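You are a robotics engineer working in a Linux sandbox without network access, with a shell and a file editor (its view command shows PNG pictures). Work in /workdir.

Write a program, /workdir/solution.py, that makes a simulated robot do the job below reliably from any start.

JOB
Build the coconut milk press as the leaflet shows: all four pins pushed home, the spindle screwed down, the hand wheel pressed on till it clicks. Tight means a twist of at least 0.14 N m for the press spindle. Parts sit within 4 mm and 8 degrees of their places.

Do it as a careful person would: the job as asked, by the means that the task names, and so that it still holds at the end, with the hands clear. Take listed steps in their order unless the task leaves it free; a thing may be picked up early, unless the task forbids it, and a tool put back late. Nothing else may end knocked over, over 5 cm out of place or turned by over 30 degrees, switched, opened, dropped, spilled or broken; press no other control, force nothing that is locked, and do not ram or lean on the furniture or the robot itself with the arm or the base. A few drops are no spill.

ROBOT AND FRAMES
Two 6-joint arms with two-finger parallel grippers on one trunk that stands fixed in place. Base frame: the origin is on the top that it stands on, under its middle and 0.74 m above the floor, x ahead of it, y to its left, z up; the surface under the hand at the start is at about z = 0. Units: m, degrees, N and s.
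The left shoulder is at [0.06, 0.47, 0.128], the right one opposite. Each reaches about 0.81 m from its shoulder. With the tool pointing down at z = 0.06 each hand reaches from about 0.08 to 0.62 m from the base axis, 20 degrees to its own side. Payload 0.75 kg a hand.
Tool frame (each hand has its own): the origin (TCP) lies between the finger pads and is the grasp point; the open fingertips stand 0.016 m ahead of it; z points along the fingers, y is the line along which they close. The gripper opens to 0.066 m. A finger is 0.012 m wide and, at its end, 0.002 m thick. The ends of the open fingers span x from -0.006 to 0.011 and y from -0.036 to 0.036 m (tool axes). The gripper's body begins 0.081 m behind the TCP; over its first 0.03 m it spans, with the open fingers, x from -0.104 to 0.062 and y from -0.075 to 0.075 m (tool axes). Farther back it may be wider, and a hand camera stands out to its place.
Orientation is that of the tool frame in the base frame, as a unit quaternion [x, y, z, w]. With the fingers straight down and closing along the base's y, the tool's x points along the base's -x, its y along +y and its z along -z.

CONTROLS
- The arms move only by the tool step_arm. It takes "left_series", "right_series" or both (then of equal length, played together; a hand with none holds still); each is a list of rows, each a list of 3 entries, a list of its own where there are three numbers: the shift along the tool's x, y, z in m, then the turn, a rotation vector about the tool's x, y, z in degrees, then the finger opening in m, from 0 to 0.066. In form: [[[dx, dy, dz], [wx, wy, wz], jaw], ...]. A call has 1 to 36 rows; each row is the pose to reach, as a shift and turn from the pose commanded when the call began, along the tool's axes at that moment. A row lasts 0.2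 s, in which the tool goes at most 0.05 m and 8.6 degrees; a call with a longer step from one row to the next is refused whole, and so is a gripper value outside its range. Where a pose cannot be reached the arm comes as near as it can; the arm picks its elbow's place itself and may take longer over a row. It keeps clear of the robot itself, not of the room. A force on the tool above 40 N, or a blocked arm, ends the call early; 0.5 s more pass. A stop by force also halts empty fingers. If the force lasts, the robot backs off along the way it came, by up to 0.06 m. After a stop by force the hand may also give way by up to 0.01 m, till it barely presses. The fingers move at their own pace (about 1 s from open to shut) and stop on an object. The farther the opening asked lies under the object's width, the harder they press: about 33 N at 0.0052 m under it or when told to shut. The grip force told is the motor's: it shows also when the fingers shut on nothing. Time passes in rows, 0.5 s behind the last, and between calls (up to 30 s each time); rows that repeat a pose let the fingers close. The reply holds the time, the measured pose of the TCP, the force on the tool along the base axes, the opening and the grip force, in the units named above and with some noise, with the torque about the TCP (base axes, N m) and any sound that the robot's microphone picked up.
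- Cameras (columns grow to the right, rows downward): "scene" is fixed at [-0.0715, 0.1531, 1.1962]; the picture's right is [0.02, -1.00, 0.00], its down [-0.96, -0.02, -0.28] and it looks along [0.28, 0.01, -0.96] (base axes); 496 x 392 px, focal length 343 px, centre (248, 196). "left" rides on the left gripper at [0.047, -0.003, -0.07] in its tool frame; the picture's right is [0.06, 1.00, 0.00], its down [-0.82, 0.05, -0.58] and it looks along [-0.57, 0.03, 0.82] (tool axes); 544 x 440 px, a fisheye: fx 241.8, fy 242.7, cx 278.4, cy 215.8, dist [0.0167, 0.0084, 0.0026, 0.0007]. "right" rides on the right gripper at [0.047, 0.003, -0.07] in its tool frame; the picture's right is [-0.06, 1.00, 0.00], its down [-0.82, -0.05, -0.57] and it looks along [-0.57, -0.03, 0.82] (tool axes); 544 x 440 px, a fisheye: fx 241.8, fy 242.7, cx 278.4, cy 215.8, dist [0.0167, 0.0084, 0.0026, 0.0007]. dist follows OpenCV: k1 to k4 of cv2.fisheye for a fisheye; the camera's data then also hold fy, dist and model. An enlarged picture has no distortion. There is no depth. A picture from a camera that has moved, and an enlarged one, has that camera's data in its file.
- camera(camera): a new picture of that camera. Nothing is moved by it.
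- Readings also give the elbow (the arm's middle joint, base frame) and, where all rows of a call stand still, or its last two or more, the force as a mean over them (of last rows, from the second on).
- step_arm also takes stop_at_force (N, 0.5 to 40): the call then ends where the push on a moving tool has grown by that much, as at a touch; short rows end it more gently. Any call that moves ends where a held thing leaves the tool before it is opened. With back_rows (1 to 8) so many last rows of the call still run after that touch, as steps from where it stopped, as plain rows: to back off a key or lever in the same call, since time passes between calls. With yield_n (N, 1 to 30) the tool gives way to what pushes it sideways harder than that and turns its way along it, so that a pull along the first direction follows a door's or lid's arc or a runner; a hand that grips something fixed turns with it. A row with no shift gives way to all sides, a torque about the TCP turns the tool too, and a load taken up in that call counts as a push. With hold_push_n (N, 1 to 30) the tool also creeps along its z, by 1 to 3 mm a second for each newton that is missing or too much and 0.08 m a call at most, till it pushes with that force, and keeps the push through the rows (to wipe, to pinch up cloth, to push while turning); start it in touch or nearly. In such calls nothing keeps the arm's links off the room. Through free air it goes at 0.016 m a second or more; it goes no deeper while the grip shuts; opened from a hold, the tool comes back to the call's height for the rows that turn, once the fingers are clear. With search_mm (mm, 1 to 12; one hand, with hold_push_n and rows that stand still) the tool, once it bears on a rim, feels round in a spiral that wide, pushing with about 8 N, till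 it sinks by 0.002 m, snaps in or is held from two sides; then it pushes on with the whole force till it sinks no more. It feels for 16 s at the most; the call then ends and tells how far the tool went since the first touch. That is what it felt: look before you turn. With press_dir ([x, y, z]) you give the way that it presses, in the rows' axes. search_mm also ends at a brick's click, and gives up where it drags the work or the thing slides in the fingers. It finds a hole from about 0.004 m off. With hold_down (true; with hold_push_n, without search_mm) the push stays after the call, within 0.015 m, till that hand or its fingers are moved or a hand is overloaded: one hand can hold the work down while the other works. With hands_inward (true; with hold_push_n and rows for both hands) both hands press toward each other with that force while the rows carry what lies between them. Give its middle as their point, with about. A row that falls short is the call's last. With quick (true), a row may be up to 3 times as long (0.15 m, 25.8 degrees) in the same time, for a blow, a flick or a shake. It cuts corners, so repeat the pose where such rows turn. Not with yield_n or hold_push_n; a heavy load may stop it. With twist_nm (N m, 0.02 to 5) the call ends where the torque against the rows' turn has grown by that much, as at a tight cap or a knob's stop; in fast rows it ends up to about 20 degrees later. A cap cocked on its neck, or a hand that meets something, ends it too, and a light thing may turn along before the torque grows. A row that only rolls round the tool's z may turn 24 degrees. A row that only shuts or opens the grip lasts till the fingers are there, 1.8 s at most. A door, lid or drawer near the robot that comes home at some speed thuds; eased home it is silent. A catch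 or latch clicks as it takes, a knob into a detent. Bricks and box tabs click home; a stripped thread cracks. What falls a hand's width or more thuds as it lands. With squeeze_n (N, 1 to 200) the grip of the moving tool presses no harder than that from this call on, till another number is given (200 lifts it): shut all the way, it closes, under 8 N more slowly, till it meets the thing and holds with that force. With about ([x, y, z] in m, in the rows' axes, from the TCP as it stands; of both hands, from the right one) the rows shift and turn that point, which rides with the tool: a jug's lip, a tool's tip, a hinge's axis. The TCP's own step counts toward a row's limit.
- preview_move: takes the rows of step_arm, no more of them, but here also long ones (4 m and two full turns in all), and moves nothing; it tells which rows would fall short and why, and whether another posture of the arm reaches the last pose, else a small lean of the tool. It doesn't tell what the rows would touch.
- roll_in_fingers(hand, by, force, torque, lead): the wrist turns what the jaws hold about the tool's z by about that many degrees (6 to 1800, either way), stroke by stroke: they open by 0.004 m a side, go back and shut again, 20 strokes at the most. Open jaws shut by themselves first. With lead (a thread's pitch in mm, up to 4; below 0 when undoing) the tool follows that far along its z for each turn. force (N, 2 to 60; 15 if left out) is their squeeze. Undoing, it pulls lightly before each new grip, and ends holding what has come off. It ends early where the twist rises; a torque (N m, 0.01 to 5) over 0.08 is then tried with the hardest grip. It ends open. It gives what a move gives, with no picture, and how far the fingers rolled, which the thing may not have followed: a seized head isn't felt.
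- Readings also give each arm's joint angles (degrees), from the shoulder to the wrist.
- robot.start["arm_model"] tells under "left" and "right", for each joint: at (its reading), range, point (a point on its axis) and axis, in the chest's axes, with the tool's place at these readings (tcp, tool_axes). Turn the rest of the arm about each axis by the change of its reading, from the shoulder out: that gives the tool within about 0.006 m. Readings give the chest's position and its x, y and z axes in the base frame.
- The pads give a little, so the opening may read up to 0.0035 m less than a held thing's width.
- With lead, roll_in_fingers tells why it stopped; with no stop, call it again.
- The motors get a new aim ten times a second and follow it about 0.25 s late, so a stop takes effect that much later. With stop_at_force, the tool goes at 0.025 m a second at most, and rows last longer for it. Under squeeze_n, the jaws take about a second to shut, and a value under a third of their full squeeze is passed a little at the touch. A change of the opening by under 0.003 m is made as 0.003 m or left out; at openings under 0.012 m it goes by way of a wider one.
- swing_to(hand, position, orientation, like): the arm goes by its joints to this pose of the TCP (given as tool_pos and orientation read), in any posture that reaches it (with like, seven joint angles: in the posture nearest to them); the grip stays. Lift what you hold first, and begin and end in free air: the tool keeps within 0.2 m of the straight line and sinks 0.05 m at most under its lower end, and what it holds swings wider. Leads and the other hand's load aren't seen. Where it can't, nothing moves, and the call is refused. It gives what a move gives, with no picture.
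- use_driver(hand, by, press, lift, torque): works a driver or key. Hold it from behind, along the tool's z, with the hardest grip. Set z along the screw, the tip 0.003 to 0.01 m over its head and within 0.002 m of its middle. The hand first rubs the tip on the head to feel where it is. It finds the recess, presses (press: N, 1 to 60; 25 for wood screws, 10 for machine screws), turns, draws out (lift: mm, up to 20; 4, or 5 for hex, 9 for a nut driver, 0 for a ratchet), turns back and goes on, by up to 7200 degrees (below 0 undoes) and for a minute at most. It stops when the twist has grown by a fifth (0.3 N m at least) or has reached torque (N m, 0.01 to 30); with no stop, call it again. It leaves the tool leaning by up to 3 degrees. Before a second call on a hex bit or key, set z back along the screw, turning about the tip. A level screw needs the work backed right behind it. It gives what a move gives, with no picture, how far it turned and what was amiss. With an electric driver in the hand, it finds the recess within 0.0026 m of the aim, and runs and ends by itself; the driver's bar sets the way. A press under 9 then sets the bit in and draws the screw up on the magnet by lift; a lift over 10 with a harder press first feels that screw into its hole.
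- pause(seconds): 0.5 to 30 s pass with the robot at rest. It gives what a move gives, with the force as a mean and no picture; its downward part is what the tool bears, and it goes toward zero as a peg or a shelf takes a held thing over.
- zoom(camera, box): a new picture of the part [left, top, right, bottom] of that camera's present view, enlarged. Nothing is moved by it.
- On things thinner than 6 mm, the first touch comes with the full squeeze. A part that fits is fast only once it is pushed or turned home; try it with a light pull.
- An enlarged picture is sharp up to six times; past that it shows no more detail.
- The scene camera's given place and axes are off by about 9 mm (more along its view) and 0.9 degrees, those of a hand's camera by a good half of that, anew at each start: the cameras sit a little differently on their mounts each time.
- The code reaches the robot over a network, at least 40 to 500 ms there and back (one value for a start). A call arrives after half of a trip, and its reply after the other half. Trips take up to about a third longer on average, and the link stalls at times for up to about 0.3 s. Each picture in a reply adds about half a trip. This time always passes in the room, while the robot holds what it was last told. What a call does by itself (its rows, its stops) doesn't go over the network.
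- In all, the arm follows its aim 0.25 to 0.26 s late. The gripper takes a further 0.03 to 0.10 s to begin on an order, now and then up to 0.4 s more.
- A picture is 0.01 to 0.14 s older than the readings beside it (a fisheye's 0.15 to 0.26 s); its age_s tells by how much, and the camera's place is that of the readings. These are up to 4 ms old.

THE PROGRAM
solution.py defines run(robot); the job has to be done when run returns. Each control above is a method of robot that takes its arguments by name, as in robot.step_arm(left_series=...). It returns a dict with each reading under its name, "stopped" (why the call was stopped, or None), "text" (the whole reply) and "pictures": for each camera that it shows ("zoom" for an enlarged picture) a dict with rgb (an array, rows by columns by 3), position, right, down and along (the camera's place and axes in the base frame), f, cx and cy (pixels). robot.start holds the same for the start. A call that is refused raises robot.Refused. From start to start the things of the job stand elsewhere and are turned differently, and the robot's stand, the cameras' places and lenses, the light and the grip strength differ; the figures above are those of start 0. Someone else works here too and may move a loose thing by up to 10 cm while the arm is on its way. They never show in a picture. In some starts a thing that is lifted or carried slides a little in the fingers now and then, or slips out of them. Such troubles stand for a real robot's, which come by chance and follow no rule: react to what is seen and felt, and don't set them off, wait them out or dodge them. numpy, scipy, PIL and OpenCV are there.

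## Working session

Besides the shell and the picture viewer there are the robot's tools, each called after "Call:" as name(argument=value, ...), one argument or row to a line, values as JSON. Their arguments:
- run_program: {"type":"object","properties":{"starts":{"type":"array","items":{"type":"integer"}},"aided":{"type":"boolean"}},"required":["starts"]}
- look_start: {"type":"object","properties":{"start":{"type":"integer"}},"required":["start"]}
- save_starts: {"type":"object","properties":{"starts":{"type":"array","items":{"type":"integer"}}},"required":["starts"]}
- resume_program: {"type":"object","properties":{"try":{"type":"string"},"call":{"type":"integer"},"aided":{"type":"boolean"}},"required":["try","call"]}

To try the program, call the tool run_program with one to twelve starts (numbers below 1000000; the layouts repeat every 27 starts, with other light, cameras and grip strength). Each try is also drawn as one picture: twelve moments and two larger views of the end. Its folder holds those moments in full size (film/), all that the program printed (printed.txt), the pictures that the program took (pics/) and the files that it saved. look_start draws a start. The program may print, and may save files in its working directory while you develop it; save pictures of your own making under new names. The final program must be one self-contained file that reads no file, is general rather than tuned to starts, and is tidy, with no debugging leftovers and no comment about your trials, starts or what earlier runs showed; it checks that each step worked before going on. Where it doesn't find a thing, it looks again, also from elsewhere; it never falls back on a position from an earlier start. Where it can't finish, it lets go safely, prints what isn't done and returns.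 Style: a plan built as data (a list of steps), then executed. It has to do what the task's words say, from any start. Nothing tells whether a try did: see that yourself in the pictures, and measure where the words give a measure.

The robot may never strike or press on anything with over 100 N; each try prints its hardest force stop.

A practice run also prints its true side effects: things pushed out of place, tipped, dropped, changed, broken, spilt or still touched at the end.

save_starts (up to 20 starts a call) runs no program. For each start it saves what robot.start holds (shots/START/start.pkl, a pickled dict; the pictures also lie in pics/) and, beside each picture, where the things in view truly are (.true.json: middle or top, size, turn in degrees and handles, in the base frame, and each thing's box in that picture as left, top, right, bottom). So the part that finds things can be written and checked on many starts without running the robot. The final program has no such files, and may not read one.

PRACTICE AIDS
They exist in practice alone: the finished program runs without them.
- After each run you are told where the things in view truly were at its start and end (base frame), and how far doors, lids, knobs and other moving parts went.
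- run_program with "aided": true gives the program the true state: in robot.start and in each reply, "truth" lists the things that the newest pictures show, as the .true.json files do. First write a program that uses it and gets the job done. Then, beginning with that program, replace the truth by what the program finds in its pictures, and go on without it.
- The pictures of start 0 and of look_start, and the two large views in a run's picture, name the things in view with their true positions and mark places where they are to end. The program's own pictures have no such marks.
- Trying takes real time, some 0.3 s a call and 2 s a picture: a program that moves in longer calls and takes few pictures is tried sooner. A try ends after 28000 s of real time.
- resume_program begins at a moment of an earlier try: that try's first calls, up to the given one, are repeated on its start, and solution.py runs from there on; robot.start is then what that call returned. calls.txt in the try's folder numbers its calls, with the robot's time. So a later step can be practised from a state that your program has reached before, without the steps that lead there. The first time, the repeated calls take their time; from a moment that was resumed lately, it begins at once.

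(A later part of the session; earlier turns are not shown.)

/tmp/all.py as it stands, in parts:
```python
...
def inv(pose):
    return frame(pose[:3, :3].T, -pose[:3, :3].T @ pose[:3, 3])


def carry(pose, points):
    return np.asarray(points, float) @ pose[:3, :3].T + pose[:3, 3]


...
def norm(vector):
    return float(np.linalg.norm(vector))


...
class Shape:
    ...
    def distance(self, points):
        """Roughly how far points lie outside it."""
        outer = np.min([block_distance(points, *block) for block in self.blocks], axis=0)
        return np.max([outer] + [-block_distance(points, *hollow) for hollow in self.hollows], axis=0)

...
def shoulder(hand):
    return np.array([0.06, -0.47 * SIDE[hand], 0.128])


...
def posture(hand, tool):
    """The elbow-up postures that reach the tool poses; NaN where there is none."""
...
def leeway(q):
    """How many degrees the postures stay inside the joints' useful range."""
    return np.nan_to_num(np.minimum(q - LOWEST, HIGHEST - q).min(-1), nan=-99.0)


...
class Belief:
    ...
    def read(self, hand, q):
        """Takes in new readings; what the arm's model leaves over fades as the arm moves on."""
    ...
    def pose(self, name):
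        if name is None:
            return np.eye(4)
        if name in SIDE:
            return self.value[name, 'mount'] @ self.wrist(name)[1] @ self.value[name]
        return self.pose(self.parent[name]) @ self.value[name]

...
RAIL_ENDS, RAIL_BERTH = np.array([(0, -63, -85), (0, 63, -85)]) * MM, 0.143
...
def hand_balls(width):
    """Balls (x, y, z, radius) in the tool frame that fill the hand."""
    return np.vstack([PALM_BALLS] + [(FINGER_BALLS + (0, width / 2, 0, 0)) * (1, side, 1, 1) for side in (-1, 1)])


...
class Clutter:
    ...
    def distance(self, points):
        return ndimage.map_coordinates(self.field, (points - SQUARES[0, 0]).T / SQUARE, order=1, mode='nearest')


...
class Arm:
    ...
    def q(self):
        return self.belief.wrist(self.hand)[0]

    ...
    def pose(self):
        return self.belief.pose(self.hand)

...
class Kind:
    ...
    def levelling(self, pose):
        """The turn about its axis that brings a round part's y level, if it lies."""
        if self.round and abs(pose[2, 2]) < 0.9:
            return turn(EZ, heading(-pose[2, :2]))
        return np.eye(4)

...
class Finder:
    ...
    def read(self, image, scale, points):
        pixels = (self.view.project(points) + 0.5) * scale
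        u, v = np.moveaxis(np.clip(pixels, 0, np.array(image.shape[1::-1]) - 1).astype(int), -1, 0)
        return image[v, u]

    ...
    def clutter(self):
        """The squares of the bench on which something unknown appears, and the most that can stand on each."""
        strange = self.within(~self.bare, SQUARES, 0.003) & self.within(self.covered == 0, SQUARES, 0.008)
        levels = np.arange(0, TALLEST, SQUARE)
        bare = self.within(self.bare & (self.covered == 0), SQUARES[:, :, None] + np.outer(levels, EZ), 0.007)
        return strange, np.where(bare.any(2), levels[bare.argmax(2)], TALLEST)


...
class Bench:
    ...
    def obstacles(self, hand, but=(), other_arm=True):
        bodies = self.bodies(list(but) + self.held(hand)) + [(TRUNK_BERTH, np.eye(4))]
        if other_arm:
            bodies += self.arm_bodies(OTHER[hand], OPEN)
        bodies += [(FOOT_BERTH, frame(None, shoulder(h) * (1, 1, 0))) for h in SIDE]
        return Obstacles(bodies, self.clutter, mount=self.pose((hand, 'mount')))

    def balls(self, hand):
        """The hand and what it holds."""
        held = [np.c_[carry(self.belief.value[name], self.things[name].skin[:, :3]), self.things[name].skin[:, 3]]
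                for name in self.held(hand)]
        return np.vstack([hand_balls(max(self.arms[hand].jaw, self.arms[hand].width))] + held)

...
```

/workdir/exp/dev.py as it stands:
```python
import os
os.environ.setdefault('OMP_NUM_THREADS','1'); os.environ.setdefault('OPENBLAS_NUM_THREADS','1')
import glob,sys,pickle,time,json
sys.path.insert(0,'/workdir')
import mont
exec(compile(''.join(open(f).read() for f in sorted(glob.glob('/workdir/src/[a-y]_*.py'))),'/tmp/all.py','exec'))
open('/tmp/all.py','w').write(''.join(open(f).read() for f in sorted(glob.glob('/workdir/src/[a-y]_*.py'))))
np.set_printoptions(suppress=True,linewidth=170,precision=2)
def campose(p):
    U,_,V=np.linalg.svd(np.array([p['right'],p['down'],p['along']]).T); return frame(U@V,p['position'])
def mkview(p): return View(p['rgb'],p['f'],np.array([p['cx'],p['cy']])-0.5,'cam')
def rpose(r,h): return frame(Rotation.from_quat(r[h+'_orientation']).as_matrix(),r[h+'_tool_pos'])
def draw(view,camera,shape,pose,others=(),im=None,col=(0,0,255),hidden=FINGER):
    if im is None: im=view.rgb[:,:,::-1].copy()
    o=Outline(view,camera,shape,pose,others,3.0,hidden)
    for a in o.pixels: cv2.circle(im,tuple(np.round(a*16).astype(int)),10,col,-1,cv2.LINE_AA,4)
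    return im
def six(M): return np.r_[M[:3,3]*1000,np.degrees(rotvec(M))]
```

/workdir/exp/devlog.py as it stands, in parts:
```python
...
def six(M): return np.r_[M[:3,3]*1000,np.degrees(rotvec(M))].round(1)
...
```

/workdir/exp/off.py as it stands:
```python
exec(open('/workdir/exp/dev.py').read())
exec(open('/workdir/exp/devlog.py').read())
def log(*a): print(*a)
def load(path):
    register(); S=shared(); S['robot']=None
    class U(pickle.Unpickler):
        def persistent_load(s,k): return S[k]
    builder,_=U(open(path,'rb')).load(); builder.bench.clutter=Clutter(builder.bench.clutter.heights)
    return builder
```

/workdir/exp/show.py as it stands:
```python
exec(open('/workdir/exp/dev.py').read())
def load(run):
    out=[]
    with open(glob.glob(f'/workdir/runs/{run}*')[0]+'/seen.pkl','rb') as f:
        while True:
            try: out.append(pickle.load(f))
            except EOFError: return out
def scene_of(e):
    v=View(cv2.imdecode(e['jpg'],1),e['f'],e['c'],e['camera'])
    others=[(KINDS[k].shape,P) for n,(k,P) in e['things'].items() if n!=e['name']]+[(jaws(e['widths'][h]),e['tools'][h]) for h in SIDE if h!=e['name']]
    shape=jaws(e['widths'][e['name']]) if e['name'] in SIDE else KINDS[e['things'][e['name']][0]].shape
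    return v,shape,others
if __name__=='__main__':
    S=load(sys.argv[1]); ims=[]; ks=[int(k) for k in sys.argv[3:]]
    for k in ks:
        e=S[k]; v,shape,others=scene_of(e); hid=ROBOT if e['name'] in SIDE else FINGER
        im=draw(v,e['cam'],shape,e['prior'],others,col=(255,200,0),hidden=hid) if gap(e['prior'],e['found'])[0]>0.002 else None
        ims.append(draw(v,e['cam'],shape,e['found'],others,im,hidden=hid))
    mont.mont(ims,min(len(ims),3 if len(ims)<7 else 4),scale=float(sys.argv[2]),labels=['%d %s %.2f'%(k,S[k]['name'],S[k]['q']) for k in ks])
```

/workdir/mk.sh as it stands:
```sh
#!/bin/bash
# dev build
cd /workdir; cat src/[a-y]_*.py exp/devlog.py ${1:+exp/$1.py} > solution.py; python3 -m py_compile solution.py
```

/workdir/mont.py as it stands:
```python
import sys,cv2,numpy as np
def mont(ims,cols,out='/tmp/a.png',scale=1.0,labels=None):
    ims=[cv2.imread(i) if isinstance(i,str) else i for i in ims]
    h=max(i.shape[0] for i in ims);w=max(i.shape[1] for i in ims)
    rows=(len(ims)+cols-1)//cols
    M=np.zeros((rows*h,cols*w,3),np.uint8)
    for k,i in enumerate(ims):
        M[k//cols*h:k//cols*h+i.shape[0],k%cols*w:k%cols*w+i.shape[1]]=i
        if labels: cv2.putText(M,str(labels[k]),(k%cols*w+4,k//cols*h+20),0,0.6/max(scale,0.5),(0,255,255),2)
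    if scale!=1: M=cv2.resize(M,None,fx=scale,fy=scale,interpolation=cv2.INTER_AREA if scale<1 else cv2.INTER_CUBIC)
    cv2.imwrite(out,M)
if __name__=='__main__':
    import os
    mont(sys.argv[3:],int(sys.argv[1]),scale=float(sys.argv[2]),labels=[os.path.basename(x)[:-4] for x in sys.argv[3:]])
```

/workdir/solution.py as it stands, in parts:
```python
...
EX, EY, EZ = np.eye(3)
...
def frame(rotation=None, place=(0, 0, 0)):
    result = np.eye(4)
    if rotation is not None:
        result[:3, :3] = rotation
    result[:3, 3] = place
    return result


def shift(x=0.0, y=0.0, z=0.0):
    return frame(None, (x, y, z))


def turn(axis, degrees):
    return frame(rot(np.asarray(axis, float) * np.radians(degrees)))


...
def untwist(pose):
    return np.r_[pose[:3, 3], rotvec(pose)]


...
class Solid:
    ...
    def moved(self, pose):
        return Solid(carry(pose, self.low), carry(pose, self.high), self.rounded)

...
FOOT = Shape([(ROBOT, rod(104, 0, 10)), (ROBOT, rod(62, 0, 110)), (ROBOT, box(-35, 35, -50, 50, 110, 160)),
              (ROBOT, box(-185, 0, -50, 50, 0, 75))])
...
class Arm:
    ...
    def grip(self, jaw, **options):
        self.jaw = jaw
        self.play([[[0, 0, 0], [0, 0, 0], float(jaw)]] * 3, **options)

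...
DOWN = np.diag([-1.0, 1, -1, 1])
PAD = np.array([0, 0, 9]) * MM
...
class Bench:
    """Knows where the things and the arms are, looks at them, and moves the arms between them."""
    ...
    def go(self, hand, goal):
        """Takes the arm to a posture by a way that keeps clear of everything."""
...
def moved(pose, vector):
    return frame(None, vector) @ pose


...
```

View /workdir/runs/031_start6/film.png

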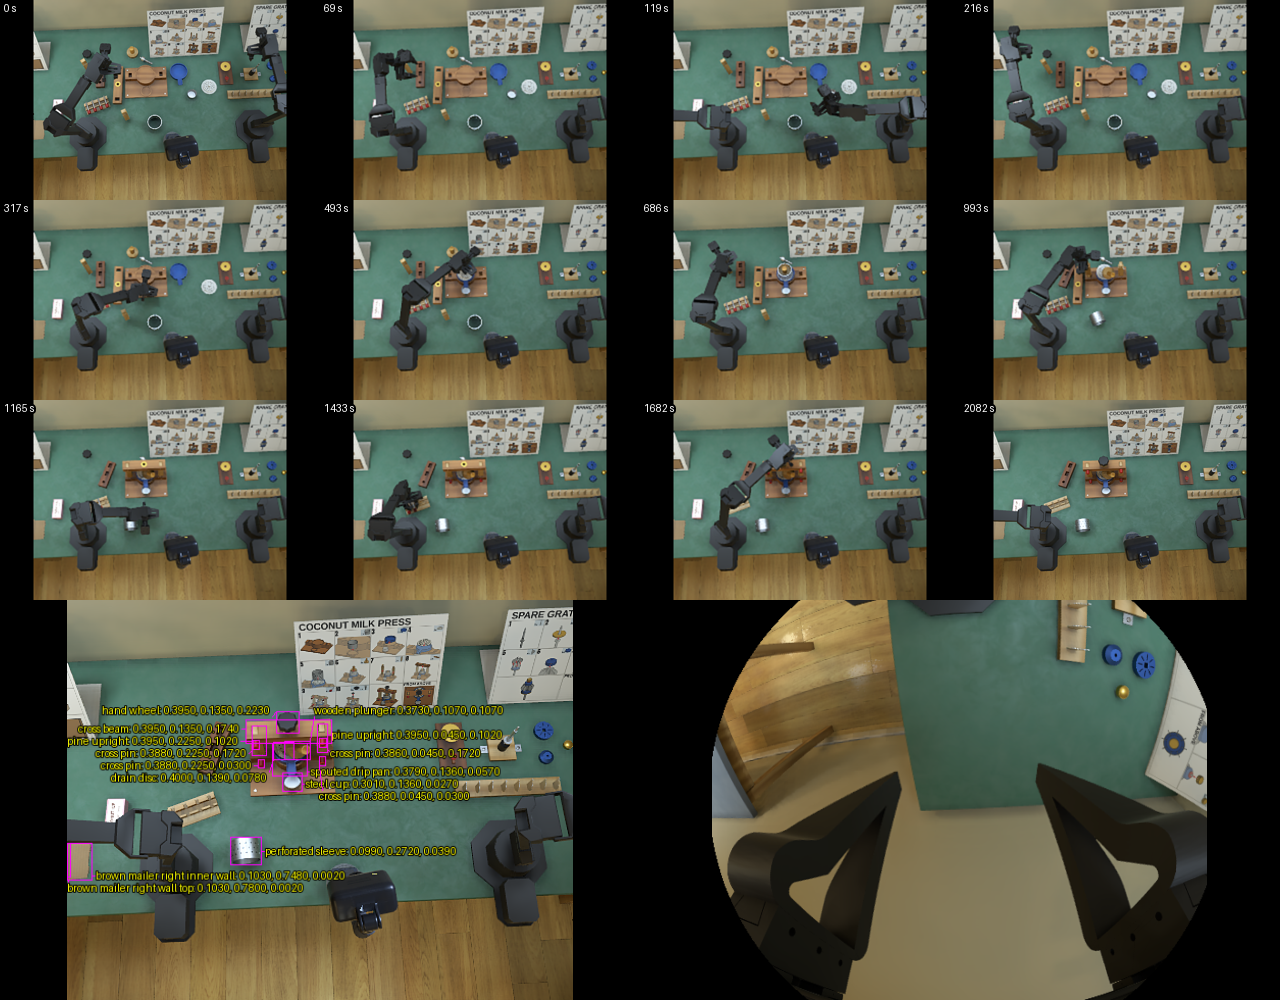

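```bash
cd /workdir; python3 exp/show.py 031_start6 0.6 214 215 217 220 222 226 239 241; awk '$1>=455 && $1<=640' runs/031_start6/log.txt | sed -E 's/np.float64\(([^)]*)\)/\1/g; s/ +/ /g; s/\[ /[/g' | grep -v -e "see#.*scene.*q0.[5-9]" -e " off \[" -e "left base" | cut -c1-130 | head -70
```

```text
455 TROUBLE the hand has no room with the upright 1 as it is now
457 see#241 left upright 1 q0.27 w257 s1.4 [-3.5 5.3 -1.9 2.6 1.8 -0.2] BAD
458 see#242 left upright 1 q0.52 w243 s1.5 [1.5 36.2 6.9 18.5 -0.6 -0.6] JOLT
458 go left 3 [63. 15. 94. 27. 38. -43.] 0.022
460 see#243 left upright 1 q0.67 w307 s1.4 [-0.9 1.1 0. 0.6 0.4 0.2] 
462 see#244 left upright 1 q0.67 w306 s0.9 [0.1 0.5 0.1 0.2 -0.1 0.1] 
468 hover [0. 0. 0.]
470 see#245 left upright 1 q0.68 w287 s1.1 [0.2 -2.1 0.1 -1. -0.1 0.3] 
478 see#249 scene spindle q0.37 w53 s0.2 [0. -0. 0. -0.1 -0. 0. ] 
478 hops [('upright 1', 'l', 'base', 3.0, 20), ('upright 1', 'r', 'base', 3.6, 30), ('upright 2', 'l', 'base', 2.1, 20), ('upright
478 go left 3 [68. -42. 137. 1. 64. -2.] 0.022
480 see#250 left upright 2 q0.73 w376 s2.5 [-0. 0.4 0.9 0.1 -0.1 0.2] 
483 see#251 left upright 2 q0.68 w358 s0.9 [-0.1 0.1 -0.2 0. -0. 0.1] 
488 at grasp [0.6 0.3 0.5 -0.1 0.4 0.2]
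489 gripped 0.0289 32.8
491 see#252 left upright 2 q0.71 w297 s0.5 [0.1 -0.6 0.1 -0.4 0.1 0.7] 
491 in hand [1.3 -1.1 1.6 -0.5 -0.2 0.5] 0.0289
491 go left 2 [59. 29. 56. -17. 84. 58.] 0.022
493 see#253 left upright 2 q0.65 w329 s0.6 [-0.1 0. 0.1 0. -0. -0.2] 
496 see#255 left upright 2 q0.62 w331 s0.3 [0.2 0.1 0.1 0. -0.1 0. ] 
507 hover [0. 0. 0.]
509 see#257 left upright 2 q0.62 w311 s1.7 [2.8 -1.8 0.2 -0.9 -1.4 -0.2] 
517 see#259 left upright 2 q0.63 w337 s1.7 [1.5 -0.9 -0.2 0.3 0.4 -0.2] 
517 offset upright 2 [-1.2 0.3 0.4] 0.3 deg
517 CHECKPOINT 6 call 517 clock 902.4 cpu 79 rss ['408360']
521 hops [('upright 1', 'l', 'base', 1.2, 10)]
521 go left 3 [67. 28. 54. 4. 89. -22.] 0.022
523 see#262 left upright 1 q0.78 w329 s3.7 [0. -1.9 -0.4 0. 0. -0.2] 
526 see#263 left upright 1 q0.64 w320 s2.4 [-0.4 0.6 0.3 0.2 0.1 -0. ] 
531 at grasp [1.7 -0.5 3.8 0.1 0.5 0.1]
532 gripped 0.025 33.0
534 see#264 left upright 1 q0.64 w249 s1.0 [0.7 0.6 0.1 0. 0. -0.3] 
534 in hand [-0.2 2.9 4.4 0.6 0.2 -0.1] 0.025
534 go left 3 [32. 6. 89. 8. 80. -59.] 0.022
536 see#265 left upright 1 q0.52 w274 s0.2 [-0.2 -0. -0. 0. 0.1 0.1] 
539 see#267 left upright 1 q0.49 w281 s0.5 [0.7 -2.2 0.6 -1.4 -0.5 1.2] JOLT
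548 hover [0. 0. 0.]
553 see#269 left upright 1 q0.51 w277 s1.3 [0.1 -0.6 0.2 -0.3 -0.1 -0.1] 
556 see#271 left upright 1 q0.48 w277 s1.2 [0.3 -0.8 0. -0.3 -0.1 -0.1] 
563 hover [-0. 0.2 -0. ]
568 see#273 left upright 1 q0.48 w277 s1.0 [-0.4 0.4 0.2 0.1 0.2 0.1] 
571 see#275 left upright 1 q0.54 w272 s0.3 [-0.1 0.1 0. -0. 0. 0.1] 
576 hover [-0. 0.1 -0. ]
581 see#277 left upright 1 q0.50 w274 s3.3 [-0.3 -1.8 0.2 -1. 0.2 0.2] 
584 see#279 left upright 1 q0.47 w271 s1.2 [0.1 -0.8 0. -0.4 -0. 0. ] 
588 hover [-0. 1.5 0. ]
593 see#281 left upright 1 q0.48 w270 s1.4 [-0.1 -0.8 0.1 -0.5 0.1 0.1] 
596 see#283 left upright 1 q0.54 w264 s1.1 [-0.3 0.6 0.1 0.2 0.1 0.2] 
598 hover [1.3 -0.6 0. ]
603 see#285 left upright 1 q0.48 w274 s3.9 [-0.1 -2.2 0.1 -1.2 0. -0. ] 
606 see#287 left upright 1 q0.48 w265 s1.5 [0.1 -1. -0. -0.5 -0. 0.1] 
610 hover [-1.3 -0.6 -0. ]
615 see#289 left upright 1 q0.53 w271 s1.7 [-0.2 0.4 0.5 0.2 0.1 0.1] 
618 see#291 left upright 1 q0.52 w273 s0.8 [-0.1 0. 0.2 0. 0. 0.1] 
624 hover [0. -2.2 -0. ]
629 see#293 left upright 1 q0.52 w273 s1.7 [-0.5 -0.4 0.2 -0. 0.3 0.3] 
632 see#295 left upright 1 q0.51 w269 s1.1 [0. -0.1 0.1 0.1 0.1 -0. ] 
635 hover [1.8 1.1 0. ]
640 see#297 left upright 1 q0.50 w273 s1.3 [0.4 -0.8 -0. -0.3 -0.1 -0.2] 
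```

View /tmp/a.png

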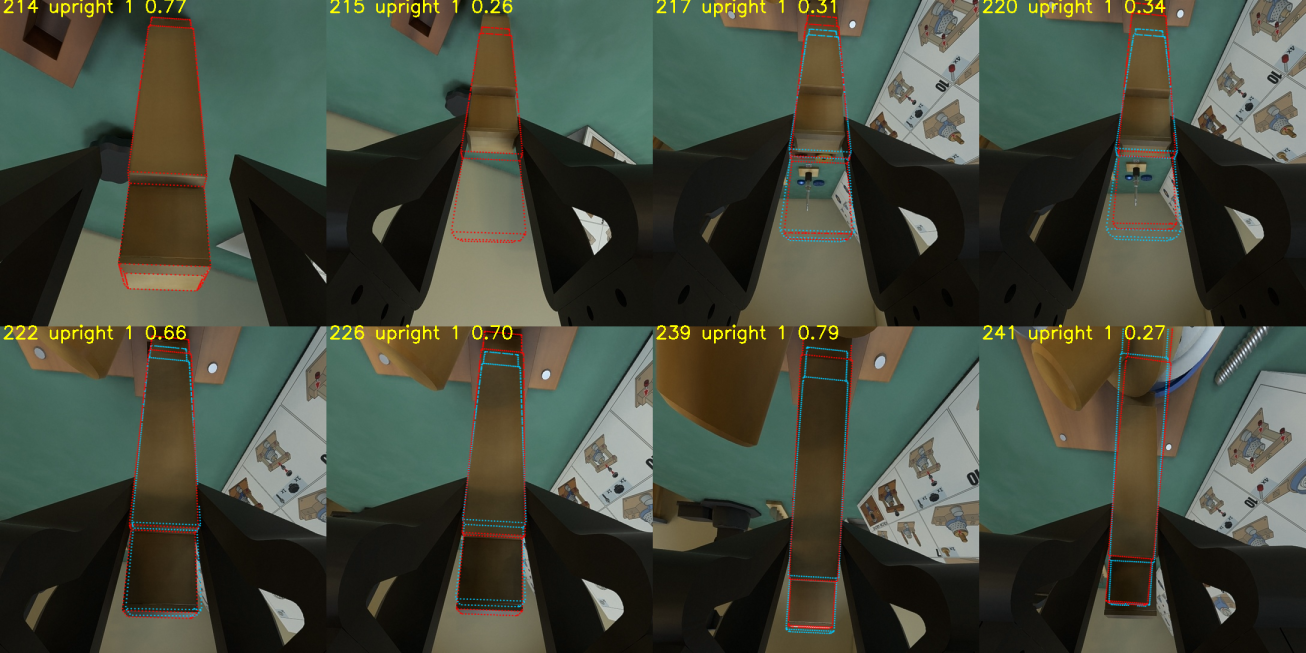

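```bash
cd /workdir
grep -h "BAD" runs/03[01]_start*/log.txt | awk '{print $3,$4}' | sort | uniq -c; grep "BAD" runs/03[01]_start*/log.txt | grep -v scene | sed -E 's/ +/ /g; s/runs.//; s/.log.txt//' | cut -c1-90 | grep -v 031_start6 | head -60
```

```text
      4 left base
      9 left beam
      8 left pin
      8 left plunger
      3 left sleeve
      9 left upright
      1 right base
      4 right disc
      2 right pan
      6 scene spindle
      2 scene upright
030_start0:261 see#156 left plunger q0.03 w296 s0.6 [ 0.3 -0. 0.1 0. -0. -0. ] BAD
030_start0:262 see#157 left plunger q0.03 w296 s0.4 [ 0.2 0. 0.1 0. -0. -0. ] BAD
030_start10:521 see#265 left pin 3 q0.29 w172 s2.3 [ 0.8 0.9 0.6 -0.1 -0. 0. ] BAD
030_start10:522 see#266 left pin 3 q0.27 w164 s2.2 [ 1. 0.5 0.7 0.1 -0.1 0. ] BAD
030_start10:551 see#277 left beam q0.17 w489 s0.9 [ 0.3 0.1 -0.2 -0. -0.1 0.1] BAD
030_start10:554 see#279 left beam q0.25 w414 s0.9 [ 0.1 0. -0.3 -0. 0.2 0.1] BAD
030_start12:263 see#174 left sleeve q0.00 w0 s0.0 [0. 0. 0. 0. 0. 0.] BAD
030_start12:266 see#176 left sleeve q0.00 w0 s0.0 [0. 0. 0. 0. 0. 0.] BAD
030_start3:320 see#193 left upright 2 q0.19 w251 s1.5 [ 2.5 -1.9 -0.4 -0.2 -0.1 6.8] BADJO
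030_start3:321 see#194 left upright 2 q0.14 w246 s1.5 [-0.4 -0.9 0.2 -0. 0.1 -0.1] BAD
030_start3:372 see#230 left upright 2 q0.30 w198 s1.1 [-0.1 0.5 1.1 -0.1 0.3 0.2] BAD
030_start3:391 see#243 left base q0.00 w0 s0.0 [0. 0. 0. 0. 0. 0.] BAD
030_start3:394 see#245 left base q0.00 w0 s0.0 [0. 0. 0. 0. 0. 0.] BAD
030_start3:413 see#255 left pin 1 q0.31 w162 s1.9 [ 1.2 0.2 -0.3 -0.1 -0.1 -0. ] BAD
030_start3:414 see#256 left pin 1 q0.30 w163 s2.1 [ 1.3 0.2 -0.4 -0.3 0. 0. ] BAD
030_start3:430 see#266 left pin 3 q0.29 w164 s1.8 [ 1.1 0.5 -0.1 -0.3 0. 0. ] BAD
030_start3:431 see#267 left pin 3 q0.29 w163 s1.9 [ 1.1 0.5 -0.1 -0.4 0.1 0. ] BAD
030_start3:447 see#279 left pin 2 q0.31 w170 s1.6 [ 1.3 0.2 -0.4 -1.1 0. -0. ] BADJOLT
030_start3:448 see#280 left pin 2 q0.29 w168 s1.8 [ 1.1 0.3 -0.3 -0.2 0. 0. ] BAD
030_start7:312 see#187 left upright 2 q0.24 w160 s0.6 [ 1.2 -2.3 0. -0. 0. -3.7] BADJOLT
030_start8:241 see#157 left plunger q0.01 w309 s0.5 [-0.3 0. 0. 0. 0. 0. ] BAD
030_start8:242 see#158 left plunger q0.01 w309 s0.7 [-0.4 0.1 -0. 0. 0. 0. ] BAD
030_start8:387 see#223 left base q0.00 w0 s0.0 [0. 0. 0. 0. 0. 0.] BAD
030_start8:390 see#225 left base q0.00 w0 s0.0 [0. 0. 0. 0. 0. 0.] BAD
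030_start9:272 see#184 left plunger q0.04 w311 s0.2 [ 0. -0. -0. -0. 0. -0.] BAD
030_start9:273 see#185 left plunger q0.04 w315 s0.3 [-0.1 -0. -0. -0. -0. -0. ] BAD
030_start9:602 see#306 left beam q0.24 w461 s1.3 [ 0.2 0.2 -0.2 -0. -0.4 0.1] BAD
030_start9:618 see#310 left beam q0.29 w434 s2.0 [ 0.4 0.2 0.1 -0.1 -0. 0.1] BAD
031_start12:257 see#175 left sleeve q0.00 w0 s0.0 [0. 0. 0. 0. 0. 0.] BAD
031_start13:348 see#213 left beam q0.24 w524 s2.0 [-15.9 -1.7 -0. -0. -0. 0.1] BADJOLT
031_start13:349 see#214 left beam q0.25 w516 s1.0 [-15.9 -2.7 0. -0. -0. 0.1] BADJOLT
031_start13:575 see#299 left beam q0.21 w412 s1.3 [-0.1 0.4 -0.2 -0.1 -0. 0.1] BAD
031_start13:578 see#301 left beam q0.30 w370 s1.4 [ 0. 0.3 -0.5 -0. 0.1 0.1] BAD
031_start14:166 see#123 right disc q0.02 w407 s0.9 [-0. 0.5 0. 0. 0. 0. ] BAD
031_start14:167 see#124 right disc q0.02 w400 s0.7 [ 0.1 0.2 0.4 0. -0. -0. ] BAD
031_start15:49 see#28 right base q0.84 w1107 s6.5 [ 1.6 1.5 4.3 0.4 -0.1 0. ] BAD
031_start16:133 see#107 right pan q0.03 w367 s0.2 [ 0.1 -0.1 0.1 0. -0. 0. ] BAD
031_start16:134 see#108 right pan q0.03 w370 s0.4 [ 0. 0.1 -0.2 0. -0. 0. ] BAD
031_start16:625 see#319 left beam q0.30 w359 s1.6 [ 0.5 -0.1 -0.3 0. 0.2 0. ] BAD
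031_start4:184 see#132 right disc q0.02 w411 s0.3 [-0.1 0.2 -0.1 0. 0. 0. ] BAD
031_start4:185 see#133 right disc q0.02 w407 s0.5 [ 0.2 -0.1 0.1 -0. -0. -0. ] BAD
```

```bash
cd /workdir; cat > exp/why.py <<'EOF'
exec(open('/workdir/exp/off.py').read())
def why(B,name,hand='left',n_=8,lim=-25):
    b=B.bench; K=b.things[name]
    P=b.pose(name)@K.levelling(b.pose(name)); print(name,six(P),P[:3,2])
    ob=b.obstacles(hand,[name],False); balls=hand_balls(K.jaw); names=[n for n in b.things if n!=name]+['trunk','foot','foot2']
    T=P@K.grasps; q=posture(hand,inv(ob.mount)@T); lee=leeway(q); ok=(T[:,2,2]<0.1)&(lee>lim)
    rows=[]
    for t,qq,l in zip(T[ok],q[ok],lee[ok]):
        pts=carry(t,balls[:,:3]); d={n:(s.distance(carry(inv(p),pts))-balls[:,3]).min() for n,(s,p) in zip(names,ob.bodies)}
        d['clutter']=(b.clutter.distance(pts)-balls[:,3]).min(); d['floor']=(pts[:,2]-balls[:,3]).min()
        d['rail']=np.linalg.norm(carry(t,RAIL_ENDS)-shoulder(hand),axis=1).min()-RAIL_BERTH
        n=min(d,key=d.get); rows.append((min(d[n]*1000,l),n,t[:3,2].round(2),qq.round(),l,{k:round(v*1000) for k,v in d.items() if v<0.006}))
    for r in sorted(rows,key=lambda r:-r[0])[:n_]: print('  %.1f'%r[0],*r[1:4],'%.0f'%r[4],r[5])
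if __name__=='__main__':
    why(load('/workdir/runs/%s.pkl'%sys.argv[1]),sys.argv[2],*sys.argv[3:4])
EOF
python3 exp/why.py 031_start14/cp_12 spindle; grep -n "FOOT" -A3 src/c_parts.py | head -20; awk '/CHECKPOINT 10 /,/CHECKPOINT 12 /' runs/031_start16/log.txt | grep -e press -e offset -e pusher | cut -c1-120
```

```text
spindle [ 184.2  371.5    5.6  105.4   19.4 -124.4] [-0.9 -0.4  0.2]
  -5.3 floor [-0.2  0.7 -0.7] [ 68.  11. 135.  -4.  78.  83.] 25 {'floor': -5}
  -5.4 floor [-0.2  0.7 -0.7] [ 68.  11. 135.  -4.  78. -97.] 25 {'floor': -5}
  -5.5 floor [-0.   0.7 -0.7] [ 75.  10. 136.  -9.  78. -90.] 24 {'floor': -5}
  -5.7 floor [-0.4  0.6 -0.7] [ 61.  12. 134.   0.  80.  77.] 26 {'floor': -6}
  -5.7 floor [-0.   0.7 -0.7] [ 75.  10. 136.  -9.  78.  90.] 24 {'floor': -6}
  -5.8 floor [ 0.1  0.7 -0.7] [ 83.  11. 137. -14.  78. -84.] 23 {'floor': -6}
  -5.9 floor [ 0.5  0.7 -0.6] [ 97.  15. 140. -23.  79. -71.] 20 {'floor': -6, 'rail': -2}
  -5.9 floor [ 0.3  0.7 -0.6] [ 90.  12. 139. -19.  78. -77.] 21 {'floor': -6, 'rail': 2}
80:FOOT = Shape([(ROBOT, rod(104, 0, 10)), (ROBOT, rod(62, 0, 110)), (ROBOT, box(-35, 35, -50, 50, 110, 160)),
81-              (ROBOT, box(-185, 0, -50, 50, 0, 75))])
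82-TRUNK = Shape([(ROBOT, rod(54, 0, 125)), (ROBOT, cone(28, 28, 110, 510, -135)), (ROBOT, box(-180, -60, -70, 70, 500, 820))])
83:FOOT_BERTH = Shape([(ROBOT, rod(100, 0, 140)), (ROBOT, rod(60, 140, 190)), (ROBOT, box(-190, 0, -80, 80, 0, 100))])
84-TRUNK_BERTH = Shape([(ROBOT, rod(72, 0, 130).at(-10)), (ROBOT, box(-160, 30, -50, 50, 120, 900))])
641    offset pin 2 [-32.1  -0.5  -1.2] 3.6 deg
641 pusher 2.3 left [ 0.8 -0.1  0.6]
645    offset pin 2 [-32.2  -0.6  -1.3] 3.3 deg
649   press 0.0 [-26.6  -1.5   2.1] [-0.9, 5.0, -2.4]
650   press 0.0 [-18.3  -1.    1. ] [-1.9, 5.5, -2.2]
651   press 0.0 [-10.   -1.2  -0.3] [-0.7, 4.1, -2.5]
652   press 0.0 [-1.7 -1.   0.6] [1.3, -2.9, 0.6]
653   press 0.0 [-0.3 -0.2  0.4] [0.1, -4.4, 2.0]
654   press 4.0 [3.5 2.4 0.6] [-2.6, 1.0, -0.1]
655   press 8.0 [ 5.1 -1.3  1.3] [-9.0, 4.2, -1.9]
656   press 12.0 [ 5.2 -0.6 -0.4] [-9.2, -5.2, 0.1]
660    offset pin 2 [-0.3 -0.1 -0.6] 0.6 deg
694    offset pin 3 [-32.5   0.2  -3.5] 1.4 deg
694 pusher 2.2 left [-0.8 -0.1  0.6]
697    offset pin 3 [-32.7   0.3  -1.6] 2.4 deg
701   press 0.0 [-29.1  -1.4   0.7] [-2.1, 1.9, -1.1]
702   press 0.0 [-21.2  -1.    0.7] [-0.8, 2.3, -0.8]
703   press 0.0 [-13.4  -1.5   0.6] [-0.9, -0.1, -0.9]
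704   press 0.0 [-5.6 -0.7  1.2] [-1.1, 2.3, -0.5]
705   press 0.0 [-0.3 -1.   0.6] [-0.3, 0.4, 0.6]
706   press 4.0 [2.1 1.4 1.5] [-2.1, 3.6, 0.0]
707   press 8.0 [7.2 1.2 1.8] [-3.5, 3.5, -2.9]
708   press 12.0 [ 8.9 -0.5  1.8] [-11.7, 2.1, -0.6]
712    offset pin 3 [-1.5 -0.3 -0.7] 0.9 deg
```

```bash
cd /workdir; cat exp/selfc.py; cat src/c_parts.py | sed -n 1,84p; python3 - <<'EOF'
import json,numpy as np
R={}
for s in range(20):
    T=json.load(open('/workdir/shots/%d/pics/000_scene.true.json'%s))['things']
    for t in T: R.setdefault(t['name'],[]).append((s,*t['centre'][:2],np.hypot(t['centre'][0]-0.06,t['centre'][1]-0.47),np.hypot(t['centre'][0]-0.06,t['centre'][1]+0.47),np.hypot(*t['centre'][:2]),t['tilt']))
for n,r in R.items():
    r=np.array(r); print('%-18s x %.2f..%.2f y %.2f..%.2f  dL %.3f..%.3f dR %.3f..%.3f trunk %.3f tilted %s'%(n,r[:,1].min(),r[:,1].max(),r[:,2].min(),r[:,2].max(),r[:,3].min(),r[:,3].max(),r[:,4].min(),r[:,4].max(),r[:,5].min(),r[(r[:,6]>20)&(r[:,6]<200),0][:3]))
EOF
```

```text
exec(open('/workdir/exp/dev.py').read())
import re
balls=hand_balls(0.03)
rows=[]
for f in sorted(glob.glob('/workdir/runs/0[2-9]*/texts.txt')):
    for blk in open(f).read().split('\n#'):
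        for hand in SIDE:
            m=re.search(hand+r'_joint angles: (\[.*?\])',blk)
            if not m: continue
            q=np.delete(np.array(json.loads(m.group(1))),2); bad=hand+' hand out of reach' in blk
            w=float(re.search(hand+r'_width: (\S+)',blk).group(1))
            if q[2]<135 and not bad: continue
            T=tool_at(hand,q); B=hand_balls(w); p=carry(T,B[:,:3])-shoulder(hand)*(1,1,0)
            r=np.hypot(p[:,0],p[:,1])-B[:,3]; r2=np.where(p[:,2]-B[:,3]<0.16,r,1); i=r2.argmin()
            rows.append((r2[i]*1000,bad,f.split('/')[3],blk.split()[0],i,round(p[i,2]*1000),q.round(), re.search(r'short by \S+ m',blk).group(0) if bad else ''))
rows.sort(key=lambda r:r[0]); n=0; seen_=set()
for r in rows:
    k=(r[2],int(r[3].strip('#'))//12,r[1])
    if r[1] or (n<14 and k not in seen_): print('%.0f'%r[0],*r[1:]); n+=not r[1]; seen_.add(k)
print()
out=[];seen_=set()
for r in rows:
    T=tool_at('left',r[6]); c=carry(inv(T),shoulder('left')); 
    out.append((np.hypot(*c[:2]),r[1],r[2],r[3],c*1000,r[6],T[:3,3]*1000-shoulder('left')*(1000,1000,0)))
n=0
for o in sorted(out,key=lambda o:o[0]):
    k=(o[2],int(o[3].strip('#'))//25,o[1])
    if k not in seen_ and (o[1] or n<16): print('%.0f'%(o[0]*1000),o[1],o[2][4:],o[3],o[4].round(),o[5],'r%.0f z%.0f'%(np.hypot(*o[6][:2]),o[6][2])); n+=not o[1]
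    seen_.add(k)


# ---------------------------------------------------------------- the kit

PLATE = 10.0
BLOCK_TOP = 46.1
POST_Y = 90.0
CUP_X = -93.0


def joint_holes(z0, z1, pin_z, light):
    """The two mortises of the base or the beam, each with its cross bore."""
    holes = []
    for y in (-POST_Y, POST_Y):
        holes += [(light, box(-13.45, 13.45, y - 9.45, y + 9.45, z0, z1)),
                  (0.4, cross_bore(4.4, -25, -13.45, y, pin_z)), (0.4, cross_bore(4.4, 13.45, 25, y, pin_z))]
    return holes


def tenon(tip, shoulder):
    full, cut, way = oblong(-12.7, 12.7, -8.85, 8.85), oblong(-11, 11, -7.1, 7.1), np.sign(shoulder - tip)
    chamfer = loft(cut, full, tip, tip + 2) if way > 0 else loft(full, cut, tip - 2, tip)
    return [(PINE, chamfer), (PINE, box(-12.7, 12.7, -8.85, 8.85, *sorted((tip + 2 * way, shoulder))))]


def lobes():
    lobe = (rod(8.3, 15.6, 25.8).at(19.65), cone(8.3, 7.5, 25.8, 30, -3.2).at(19.65))
    return [(BLACK, piece.moved(turn(EZ, 45 * k))) for k in range(8) for piece in lobe]


BASE = Shape([(WOOD, box(-127.7, 61.4, -124.3, 124.3, -1.7, PLATE)),
              (WOOD, box(-24.85, 24.85, -119.75, 119.75, PLATE, BLOCK_TOP)),
              (WOOD, rod(57.9, PLATE, 51.3)), (WOOD, rod(31.4, PLATE, 15.3).at(CUP_X))]
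             + [(STEEL, rod(3.8, PLATE, 12).at(x, y)) for x in (-112, 45.9) for y in (-110, 110)],
             [(0.9, rod(53.25, 46.6, 51.3)), (0.9, rod(26.45, PLATE, 15.3).at(CUP_X))]
             + joint_holes(PLATE, BLOCK_TOP, 31.4, 0.4))
CUP = Shape([(STEEL, cone(25.1, 27, 0, 34))], [(1.0, cone(23.5, 25.45, 1.5, 34))])
PAN = Shape([(BLUE, rod(52, 0, 22)), (BLUE, box(-83.85, -47.6, -12.85, 12.85, 5.6, 17.7))],
            [(0.9, rod(48.9, 6.8, 22)), (0.9, box(-83.85, -40, -10.15, 10.15, 6.8, 22))])
DISC = Shape([(WHITE, rod(45.5, 0, 5)), (WHITE, rod(36.1, 5, 8.65)), (WHITE, cone(36.1, 33, 8.65, 11)),
              (WHITE, rod(6.5, 11, 28.2)), (WHITE, cone(6.5, 5, 28.2, 30))])
SLEEVE = Shape([(STEEL, rod(39.5, 0, 58))], [(0.7, rod(36.4, 0, 58))])
PLUNGER = Shape([(PINE, rod(35, 0, 20.85)), (PINE, rod(13.95, 20.85, 68)), (PINE, cone(13.95, 12, 68, 70))])
UPRIGHT = Shape([(PINE, box(-12.7, 12.7, -14.7, 14.7, 30.5, 141.5))] + tenon(0, 30.5) + tenon(172, 141.5),
                [(0.4, cross_bore(4.5, -12.7, 12.7, 0, z)) for z in (15, 157)])
BEAM = Shape([(WOOD, box(-24.9, 24.9, -114.85, 114.85, 0, 29.75)), (BRASS, rod(16, 29.75, 31.9))],
             [(0.2, rod(7.3, 0, 31.9))] + joint_holes(0, 29.75, 15, 0.5))
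PIN = Shape([(RED, cone(6.8, 8.9, 0, 2)), (RED, rod(8.9, 2, 20)), (STEEL, rod(4.05, 20, 71)),
             (STEEL, cone(4.05, 2.4, 71, 76.5))])
SPINDLE = Shape([(STEEL, cone(3.5, 6.3, 0, 5)), (STEEL, rod(6.3, 5, 56)), (STEEL, rod(14.9, 56, 72.3)),
                 (STEEL, rod(4.5, 72.3, 83.5)), (STEEL, cone(4.5, 3.3, 83.5, 86))])
WHEEL = Shape([(BLACK, rod(13, 0, 15.6)), (BLACK, rod(25.4, 15.6, 25.8)), (BLACK, cone(25.4, 22.2, 25.8, 30))] + lobes())
HOLDER = Shape([(TEAK, box(-82, 82, -24.9, 24.9, 0, 27.8))],
               [(0.5, rod(7.9, 5, 27.8).at(-55))] + [(0.5, box(x - 14.15, x + 14.15, -10.1, 10.1, 5, 27.8)) for x in (0, 55)])
REST = Shape([(PINE, box(0, 72.3, -69.9, 69.9, -1.7, 4.3)), (PINE, box(23.65, 29.4, -69.9, 69.9, 4.3, 19.3)),
              (PINE, box(47.65, 61.45, -69.9, 69.9, 4.3, 19.3))],
             [(0.6, box(23, 63, y - 4.75, y + 4.75, 9, 19.3)) for y in (-54, -18, 18, 54)])
TENT = np.array([(0, 0), (167, 100), (0, 300)], float)
LEAFLET = Shape([(WHITE, loft(TENT, TENT, -212, 212).moved(turn(EX, 90)))])


def finger(side):
    """A finger as the hand's camera sees it, with the middle of the closed jaws as its origin."""
    cuts = [(-62, (-29.6, 24.3, 7.9, 52)), (-20, (-14.8, 16, 3.75, 18.25)), (17.6, (-1.5, 8.5, 0, 1.55))]
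    rims = [(z, oblong(x0, x1, *sorted((side * y0, side * y1)))) for z, (x0, x1, y0, y1) in cuts]
    return [(stuff, loft(low, high, z0, z1)) for stuff, (z0, low), (z1, high) in zip((ROBOT, FINGER), rims, rims[1:])]


FINGERS = {side: finger(side) for side in (-1, 1)}


def jaws(width):
    return Shape([(stuff, piece.moved(shift(y=side * width / 2))) for side in FINGERS for stuff, piece in FINGERS[side]])


PALM = Shape([(ROBOT, box(*sizes)) for sizes in ((-27, 27, -76, 76, -96, -60), (25, 60, -12, 12, -92, -72),
                                                 (-116, 10, -25, 25, -137, -96), (-38, 38, -38, 38, -225, -130))])
FOREARM = Shape([(ROBOT, box(-35, 35, -45, 45, -35, 300))])
UPPER_ARM = Shape([(ROBOT, box(-25, 25, -40, 40, 0, 250)), (ROBOT, box(-25, 95, -45, 45, 250, 335))])
FOOT = Shape([(ROBOT, rod(104, 0, 10)), (ROBOT, rod(62, 0, 110)), (ROBOT, box(-35, 35, -50, 50, 110, 160)),
              (ROBOT, box(-185, 0, -50, 50, 0, 75))])
TRUNK = Shape([(ROBOT, rod(54, 0, 125)), (ROBOT, cone(28, 28, 110, 510, -135)), (ROBOT, box(-180, -60, -70, 70, 500, 820))])
FOOT_BERTH = Shape([(ROBOT, rod(100, 0, 140)), (ROBOT, rod(60, 140, 190)), (ROBOT, box(-190, 0, -80, 80, 0, 100))])
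TRUNK_BERTH = Shape([(ROBOT, rod(72, 0, 130).at(-10)), (ROBOT, box(-160, 30, -50, 50, 120, 900))])
steel cup          x 0.14..0.44 y -0.30..0.22  dL 0.293..0.838 dR 0.310..0.705 trunk 0.140 tilted []
spouted drip pan   x 0.18..0.57 y -0.14..0.19  dL 0.397..0.719 dR 0.451..0.832 trunk 0.178 tilted []
drain disc         x 0.11..0.45 y -0.28..-0.07  dL 0.552..0.838 dR 0.305..0.479 trunk 0.152 tilted []
perforated sleeve  x 0.10..0.34 y -0.26..0.13  dL 0.349..0.783 dR 0.253..0.603 trunk 0.140 tilted []
wooden plunger     x 0.11..0.67 y 0.17..0.59  dL 0.151..0.682 dR 0.685..1.147 trunk 0.262 tilted []
pine upright       x 0.03..0.57 y 0.11..0.64  dL 0.148..0.609 dR 0.607..1.145 trunk 0.185 tilted [15.]
cross beam         x 0.15..0.64 y 0.19..0.55  dL 0.251..0.598 dR 0.712..1.108 trunk 0.280 tilted []
cross pin          x 0.16..0.27 y 0.24..0.57  dL 0.157..0.262 dR 0.716..1.047 trunk 0.295 tilted [0. 0. 0.]
press spindle      x 0.04..0.61 y 0.06..0.56  dL 0.140..0.589 dR 0.576..1.127 trunk 0.177 tilted [0. 1. 2.]
hand wheel         x 0.15..0.65 y 0.27..0.58  dL 0.156..0.592 dR 0.764..1.127 trunk 0.373 tilted []
steel spindle      x 0.39..0.39 y -0.55..-0.45  dL 0.971..1.066 dR 0.326..0.334 trunk 0.588 tilted []
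toothed fin        x 0.25..0.25 y -0.48..-0.46  dL 0.954..0.965 dR 0.193..0.193 trunk 0.528 tilted []
brass back plate   x 0.43..0.43 y -0.40..-0.40  dL 0.943..0.943 dR 0.382..0.382 trunk 0.588 tilted []
upright holder     x 0.42..0.42 y 0.35..0.35  dL 0.378..0.378 dR 0.900..0.900 trunk 0.550 tilted []
pin rest           x 0.17..0.24 y 0.29..0.42  dL 0.176..0.211 dR 0.767..0.905 trunk 0.334 tilted []
```

```bash
cd /workdir; cp solution.py /tmp/sol031.py; cat > exp/pv.py <<'EOF'


def run(robot):
    bench=Bench(robot); arm=bench.arms['left']; rng=np.random.default_rng(1); out=[]
    R=bench.link.robot
    for bearing in (-100,-55,-10):
        base=frame(None,shoulder('left')*(1,1,0))@turn(EZ,bearing)
        bench.go('left',posture('left',base@shift(0.24,0,0.33)@DOWN)); arm.grip(0.04)
        n=0
        while n<500:
            r=rng.uniform(0.115,0.19); z=rng.choice([0.014,0.014,0.014,0.025,0.055,0.12]); tilt=rng.uniform(0,60)
            T=base@turn(EZ,rng.uniform(-15,15))@shift(r,0,z)@turn(EZ,rng.uniform(0,360))@turn(EY,tilt)@DOWN@turn(EZ,rng.uniform(0,360))@frame(None,-PAD)
            q=posture('left',T)
            if not np.isfinite(q).all() or abs(q[3])>100 or abs(q[5])>130 or q[4]>128 or q[2]>168: continue
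            p=carry(T,hand_balls(0.04)[:,:3]); b=hand_balls(0.04)[:,3]
            if (p[:,2]-b).min()<-0.005: continue
            d=(FOOT.distance(p-shoulder('left')*(1,1,0))-b).min()
            if d>0.05 or d<-0.012: continue
            far=moved(T,base[:3,0]*0.06+0.04*EZ)
            steps=[untwist(inv(arm.aim)@P) for P in (far,T)]
            rows=[[s[:3].tolist(),np.degrees(s[3:]).tolist(),0.04] for s in steps]
            try: t=R.preview_move(left_series=rows)['text']
            except R.Refused as e: t='REFUSED '+str(e)
            out.append((T,q,d,t)); n+=1
    pickle.dump(out,open('pv.pkl','wb'))
EOF
./mk.sh pv
```

```text
(no output)
```

Call:
run_program(
  starts=[14],
)

```text
start 14: the program ran to its end; ended at 114 s after 1507 calls; force stops 0; side effects: none; picture: runs/032_start14/film.png
truly, at the start (base frame, m): steel cup middle [0.211, 0.219, 0.017], turned 94.0 degrees; spouted drip pan middle [0.178, 0.01, 0.011], turned -157.0 degrees; drain disc middle [0.432, -0.169, 0.015], turned 44.0 degrees; perforated sleeve middle [0.197, -0.222, 0.029], turned -77.0 degrees; wooden plunger middle [0.611, 0.345, 0.035], turned 53.0 degrees; pine upright middle [0.508, 0.109, 0.086], turned -160.0 degrees; pine upright middle [0.439, 0.435, 0.086], turned 99.0 degrees; cross beam middle [0.552, 0.216, 0.016], turned -21.0 degrees; cross pin middle [0.268, 0.416, 0.014], turned -93.0 degrees; cross pin middle [0.266, 0.38, 0.014], turned -93.0 degrees; cross pin middle [0.264, 0.344, 0.014], turned -93.0 degrees; cross pin middle [0.262, 0.308, 0.014], turned -93.0 degrees; press spindle middle [0.142, 0.357, 0.013], turned -34.0 degrees; hand wheel middle [0.421, 0.551, 0.015], turned -115.0 degrees; steel spindle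 middle [0.385, -0.545, 0.085], turned -90.0 degrees; brass back plate middle [0.435, -0.395, 0.02], turned 0.0 degrees
truly, at the end (base frame, m): steel cup middle [0.211, 0.219, 0.017], turned 94.0 degrees; spouted drip pan middle [0.178, 0.01, 0.011], turned -157.0 degrees; drain disc middle [0.432, -0.169, 0.015], turned 44.0 degrees; perforated sleeve middle [0.197, -0.222, 0.029], turned -77.0 degrees; wooden plunger middle [0.611, 0.345, 0.035], turned 53.0 degrees; pine upright middle [0.508, 0.109, 0.086], turned -160.0 degrees; pine upright middle [0.439, 0.435, 0.086], turned 99.0 degrees; cross beam middle [0.552, 0.216, 0.016], turned -21.0 degrees; cross pin middle [0.268, 0.416, 0.014], turned -93.0 degrees; cross pin middle [0.266, 0.38, 0.014], turned -93.0 degrees; cross pin middle [0.264, 0.344, 0.014], turned -93.0 degrees; cross pin middle [0.262, 0.308, 0.014], turned -93.0 degrees; press spindle middle [0.142, 0.357, 0.013], turned -34.0 degrees; hand wheel middle [0.421, 0.551, 0.015], turned -115.0 degrees; steel spindle middle [0.385, -0.545, 0.085], turned -90.0 degrees; brass back plate middle [0.435, -0.395, 0.02], turned 0.0 degrees
```

```bash
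cd /workdir; cp /tmp/sol031.py solution.py; cat > /tmp/t.py <<'EOF'
exec(open('/workdir/exp/dev.py').read())
import re,collections
D=pickle.load(open('/workdir/runs/032_start14/pv.pkl','rb'))
c=collections.Counter(re.sub(r'-?\d+(\.\d+)?','#',t)[:260] for T,q,d,t in D)
for k,v in c.most_common(8): print(v,k)
EOF
python3 /tmp/t.py
```

```text
753 every row is in reach
425 left hand would fall short: row # (row #: the arm would meet the robot's body; short by # m and # degrees; no clear posture reaches the last pose from here; it does with the tool turned by [#, #, #] degrees about the base axes)
306 left hand would fall short: row # (row #: the arm would meet the robot's body; short by # m and # degrees; no clear posture reaches the last pose from here)
7 left hand would fall short: row #, # (row #: joint # at its end (# is at the shoulder); short by # m and # degrees; no clear posture reaches the last pose from here; it does with the tool turned by [#, #, #] degrees about the base axes)
5 left hand would fall short: row #, # (row #: joint # at its end (# is at the shoulder); short by # m and # degrees; another posture of the arm reaches the last pose)
1 left hand would fall short: row #, # (row #: the arm would meet the robot's body; short by # m and # degrees; no clear posture reaches the last pose from here)
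1 left hand would fall short: row #, # (row #: joint # at its end (# is at the shoulder); short by # m and # degrees; no clear posture reaches the last pose from here)
1 left hand would fall short: row # (row #: joint # at its end (# is at the shoulder); short by # m and # degrees; no clear posture reaches the last pose from here; it does with the tool turned by [#, #, #] degrees about the base axes)
```

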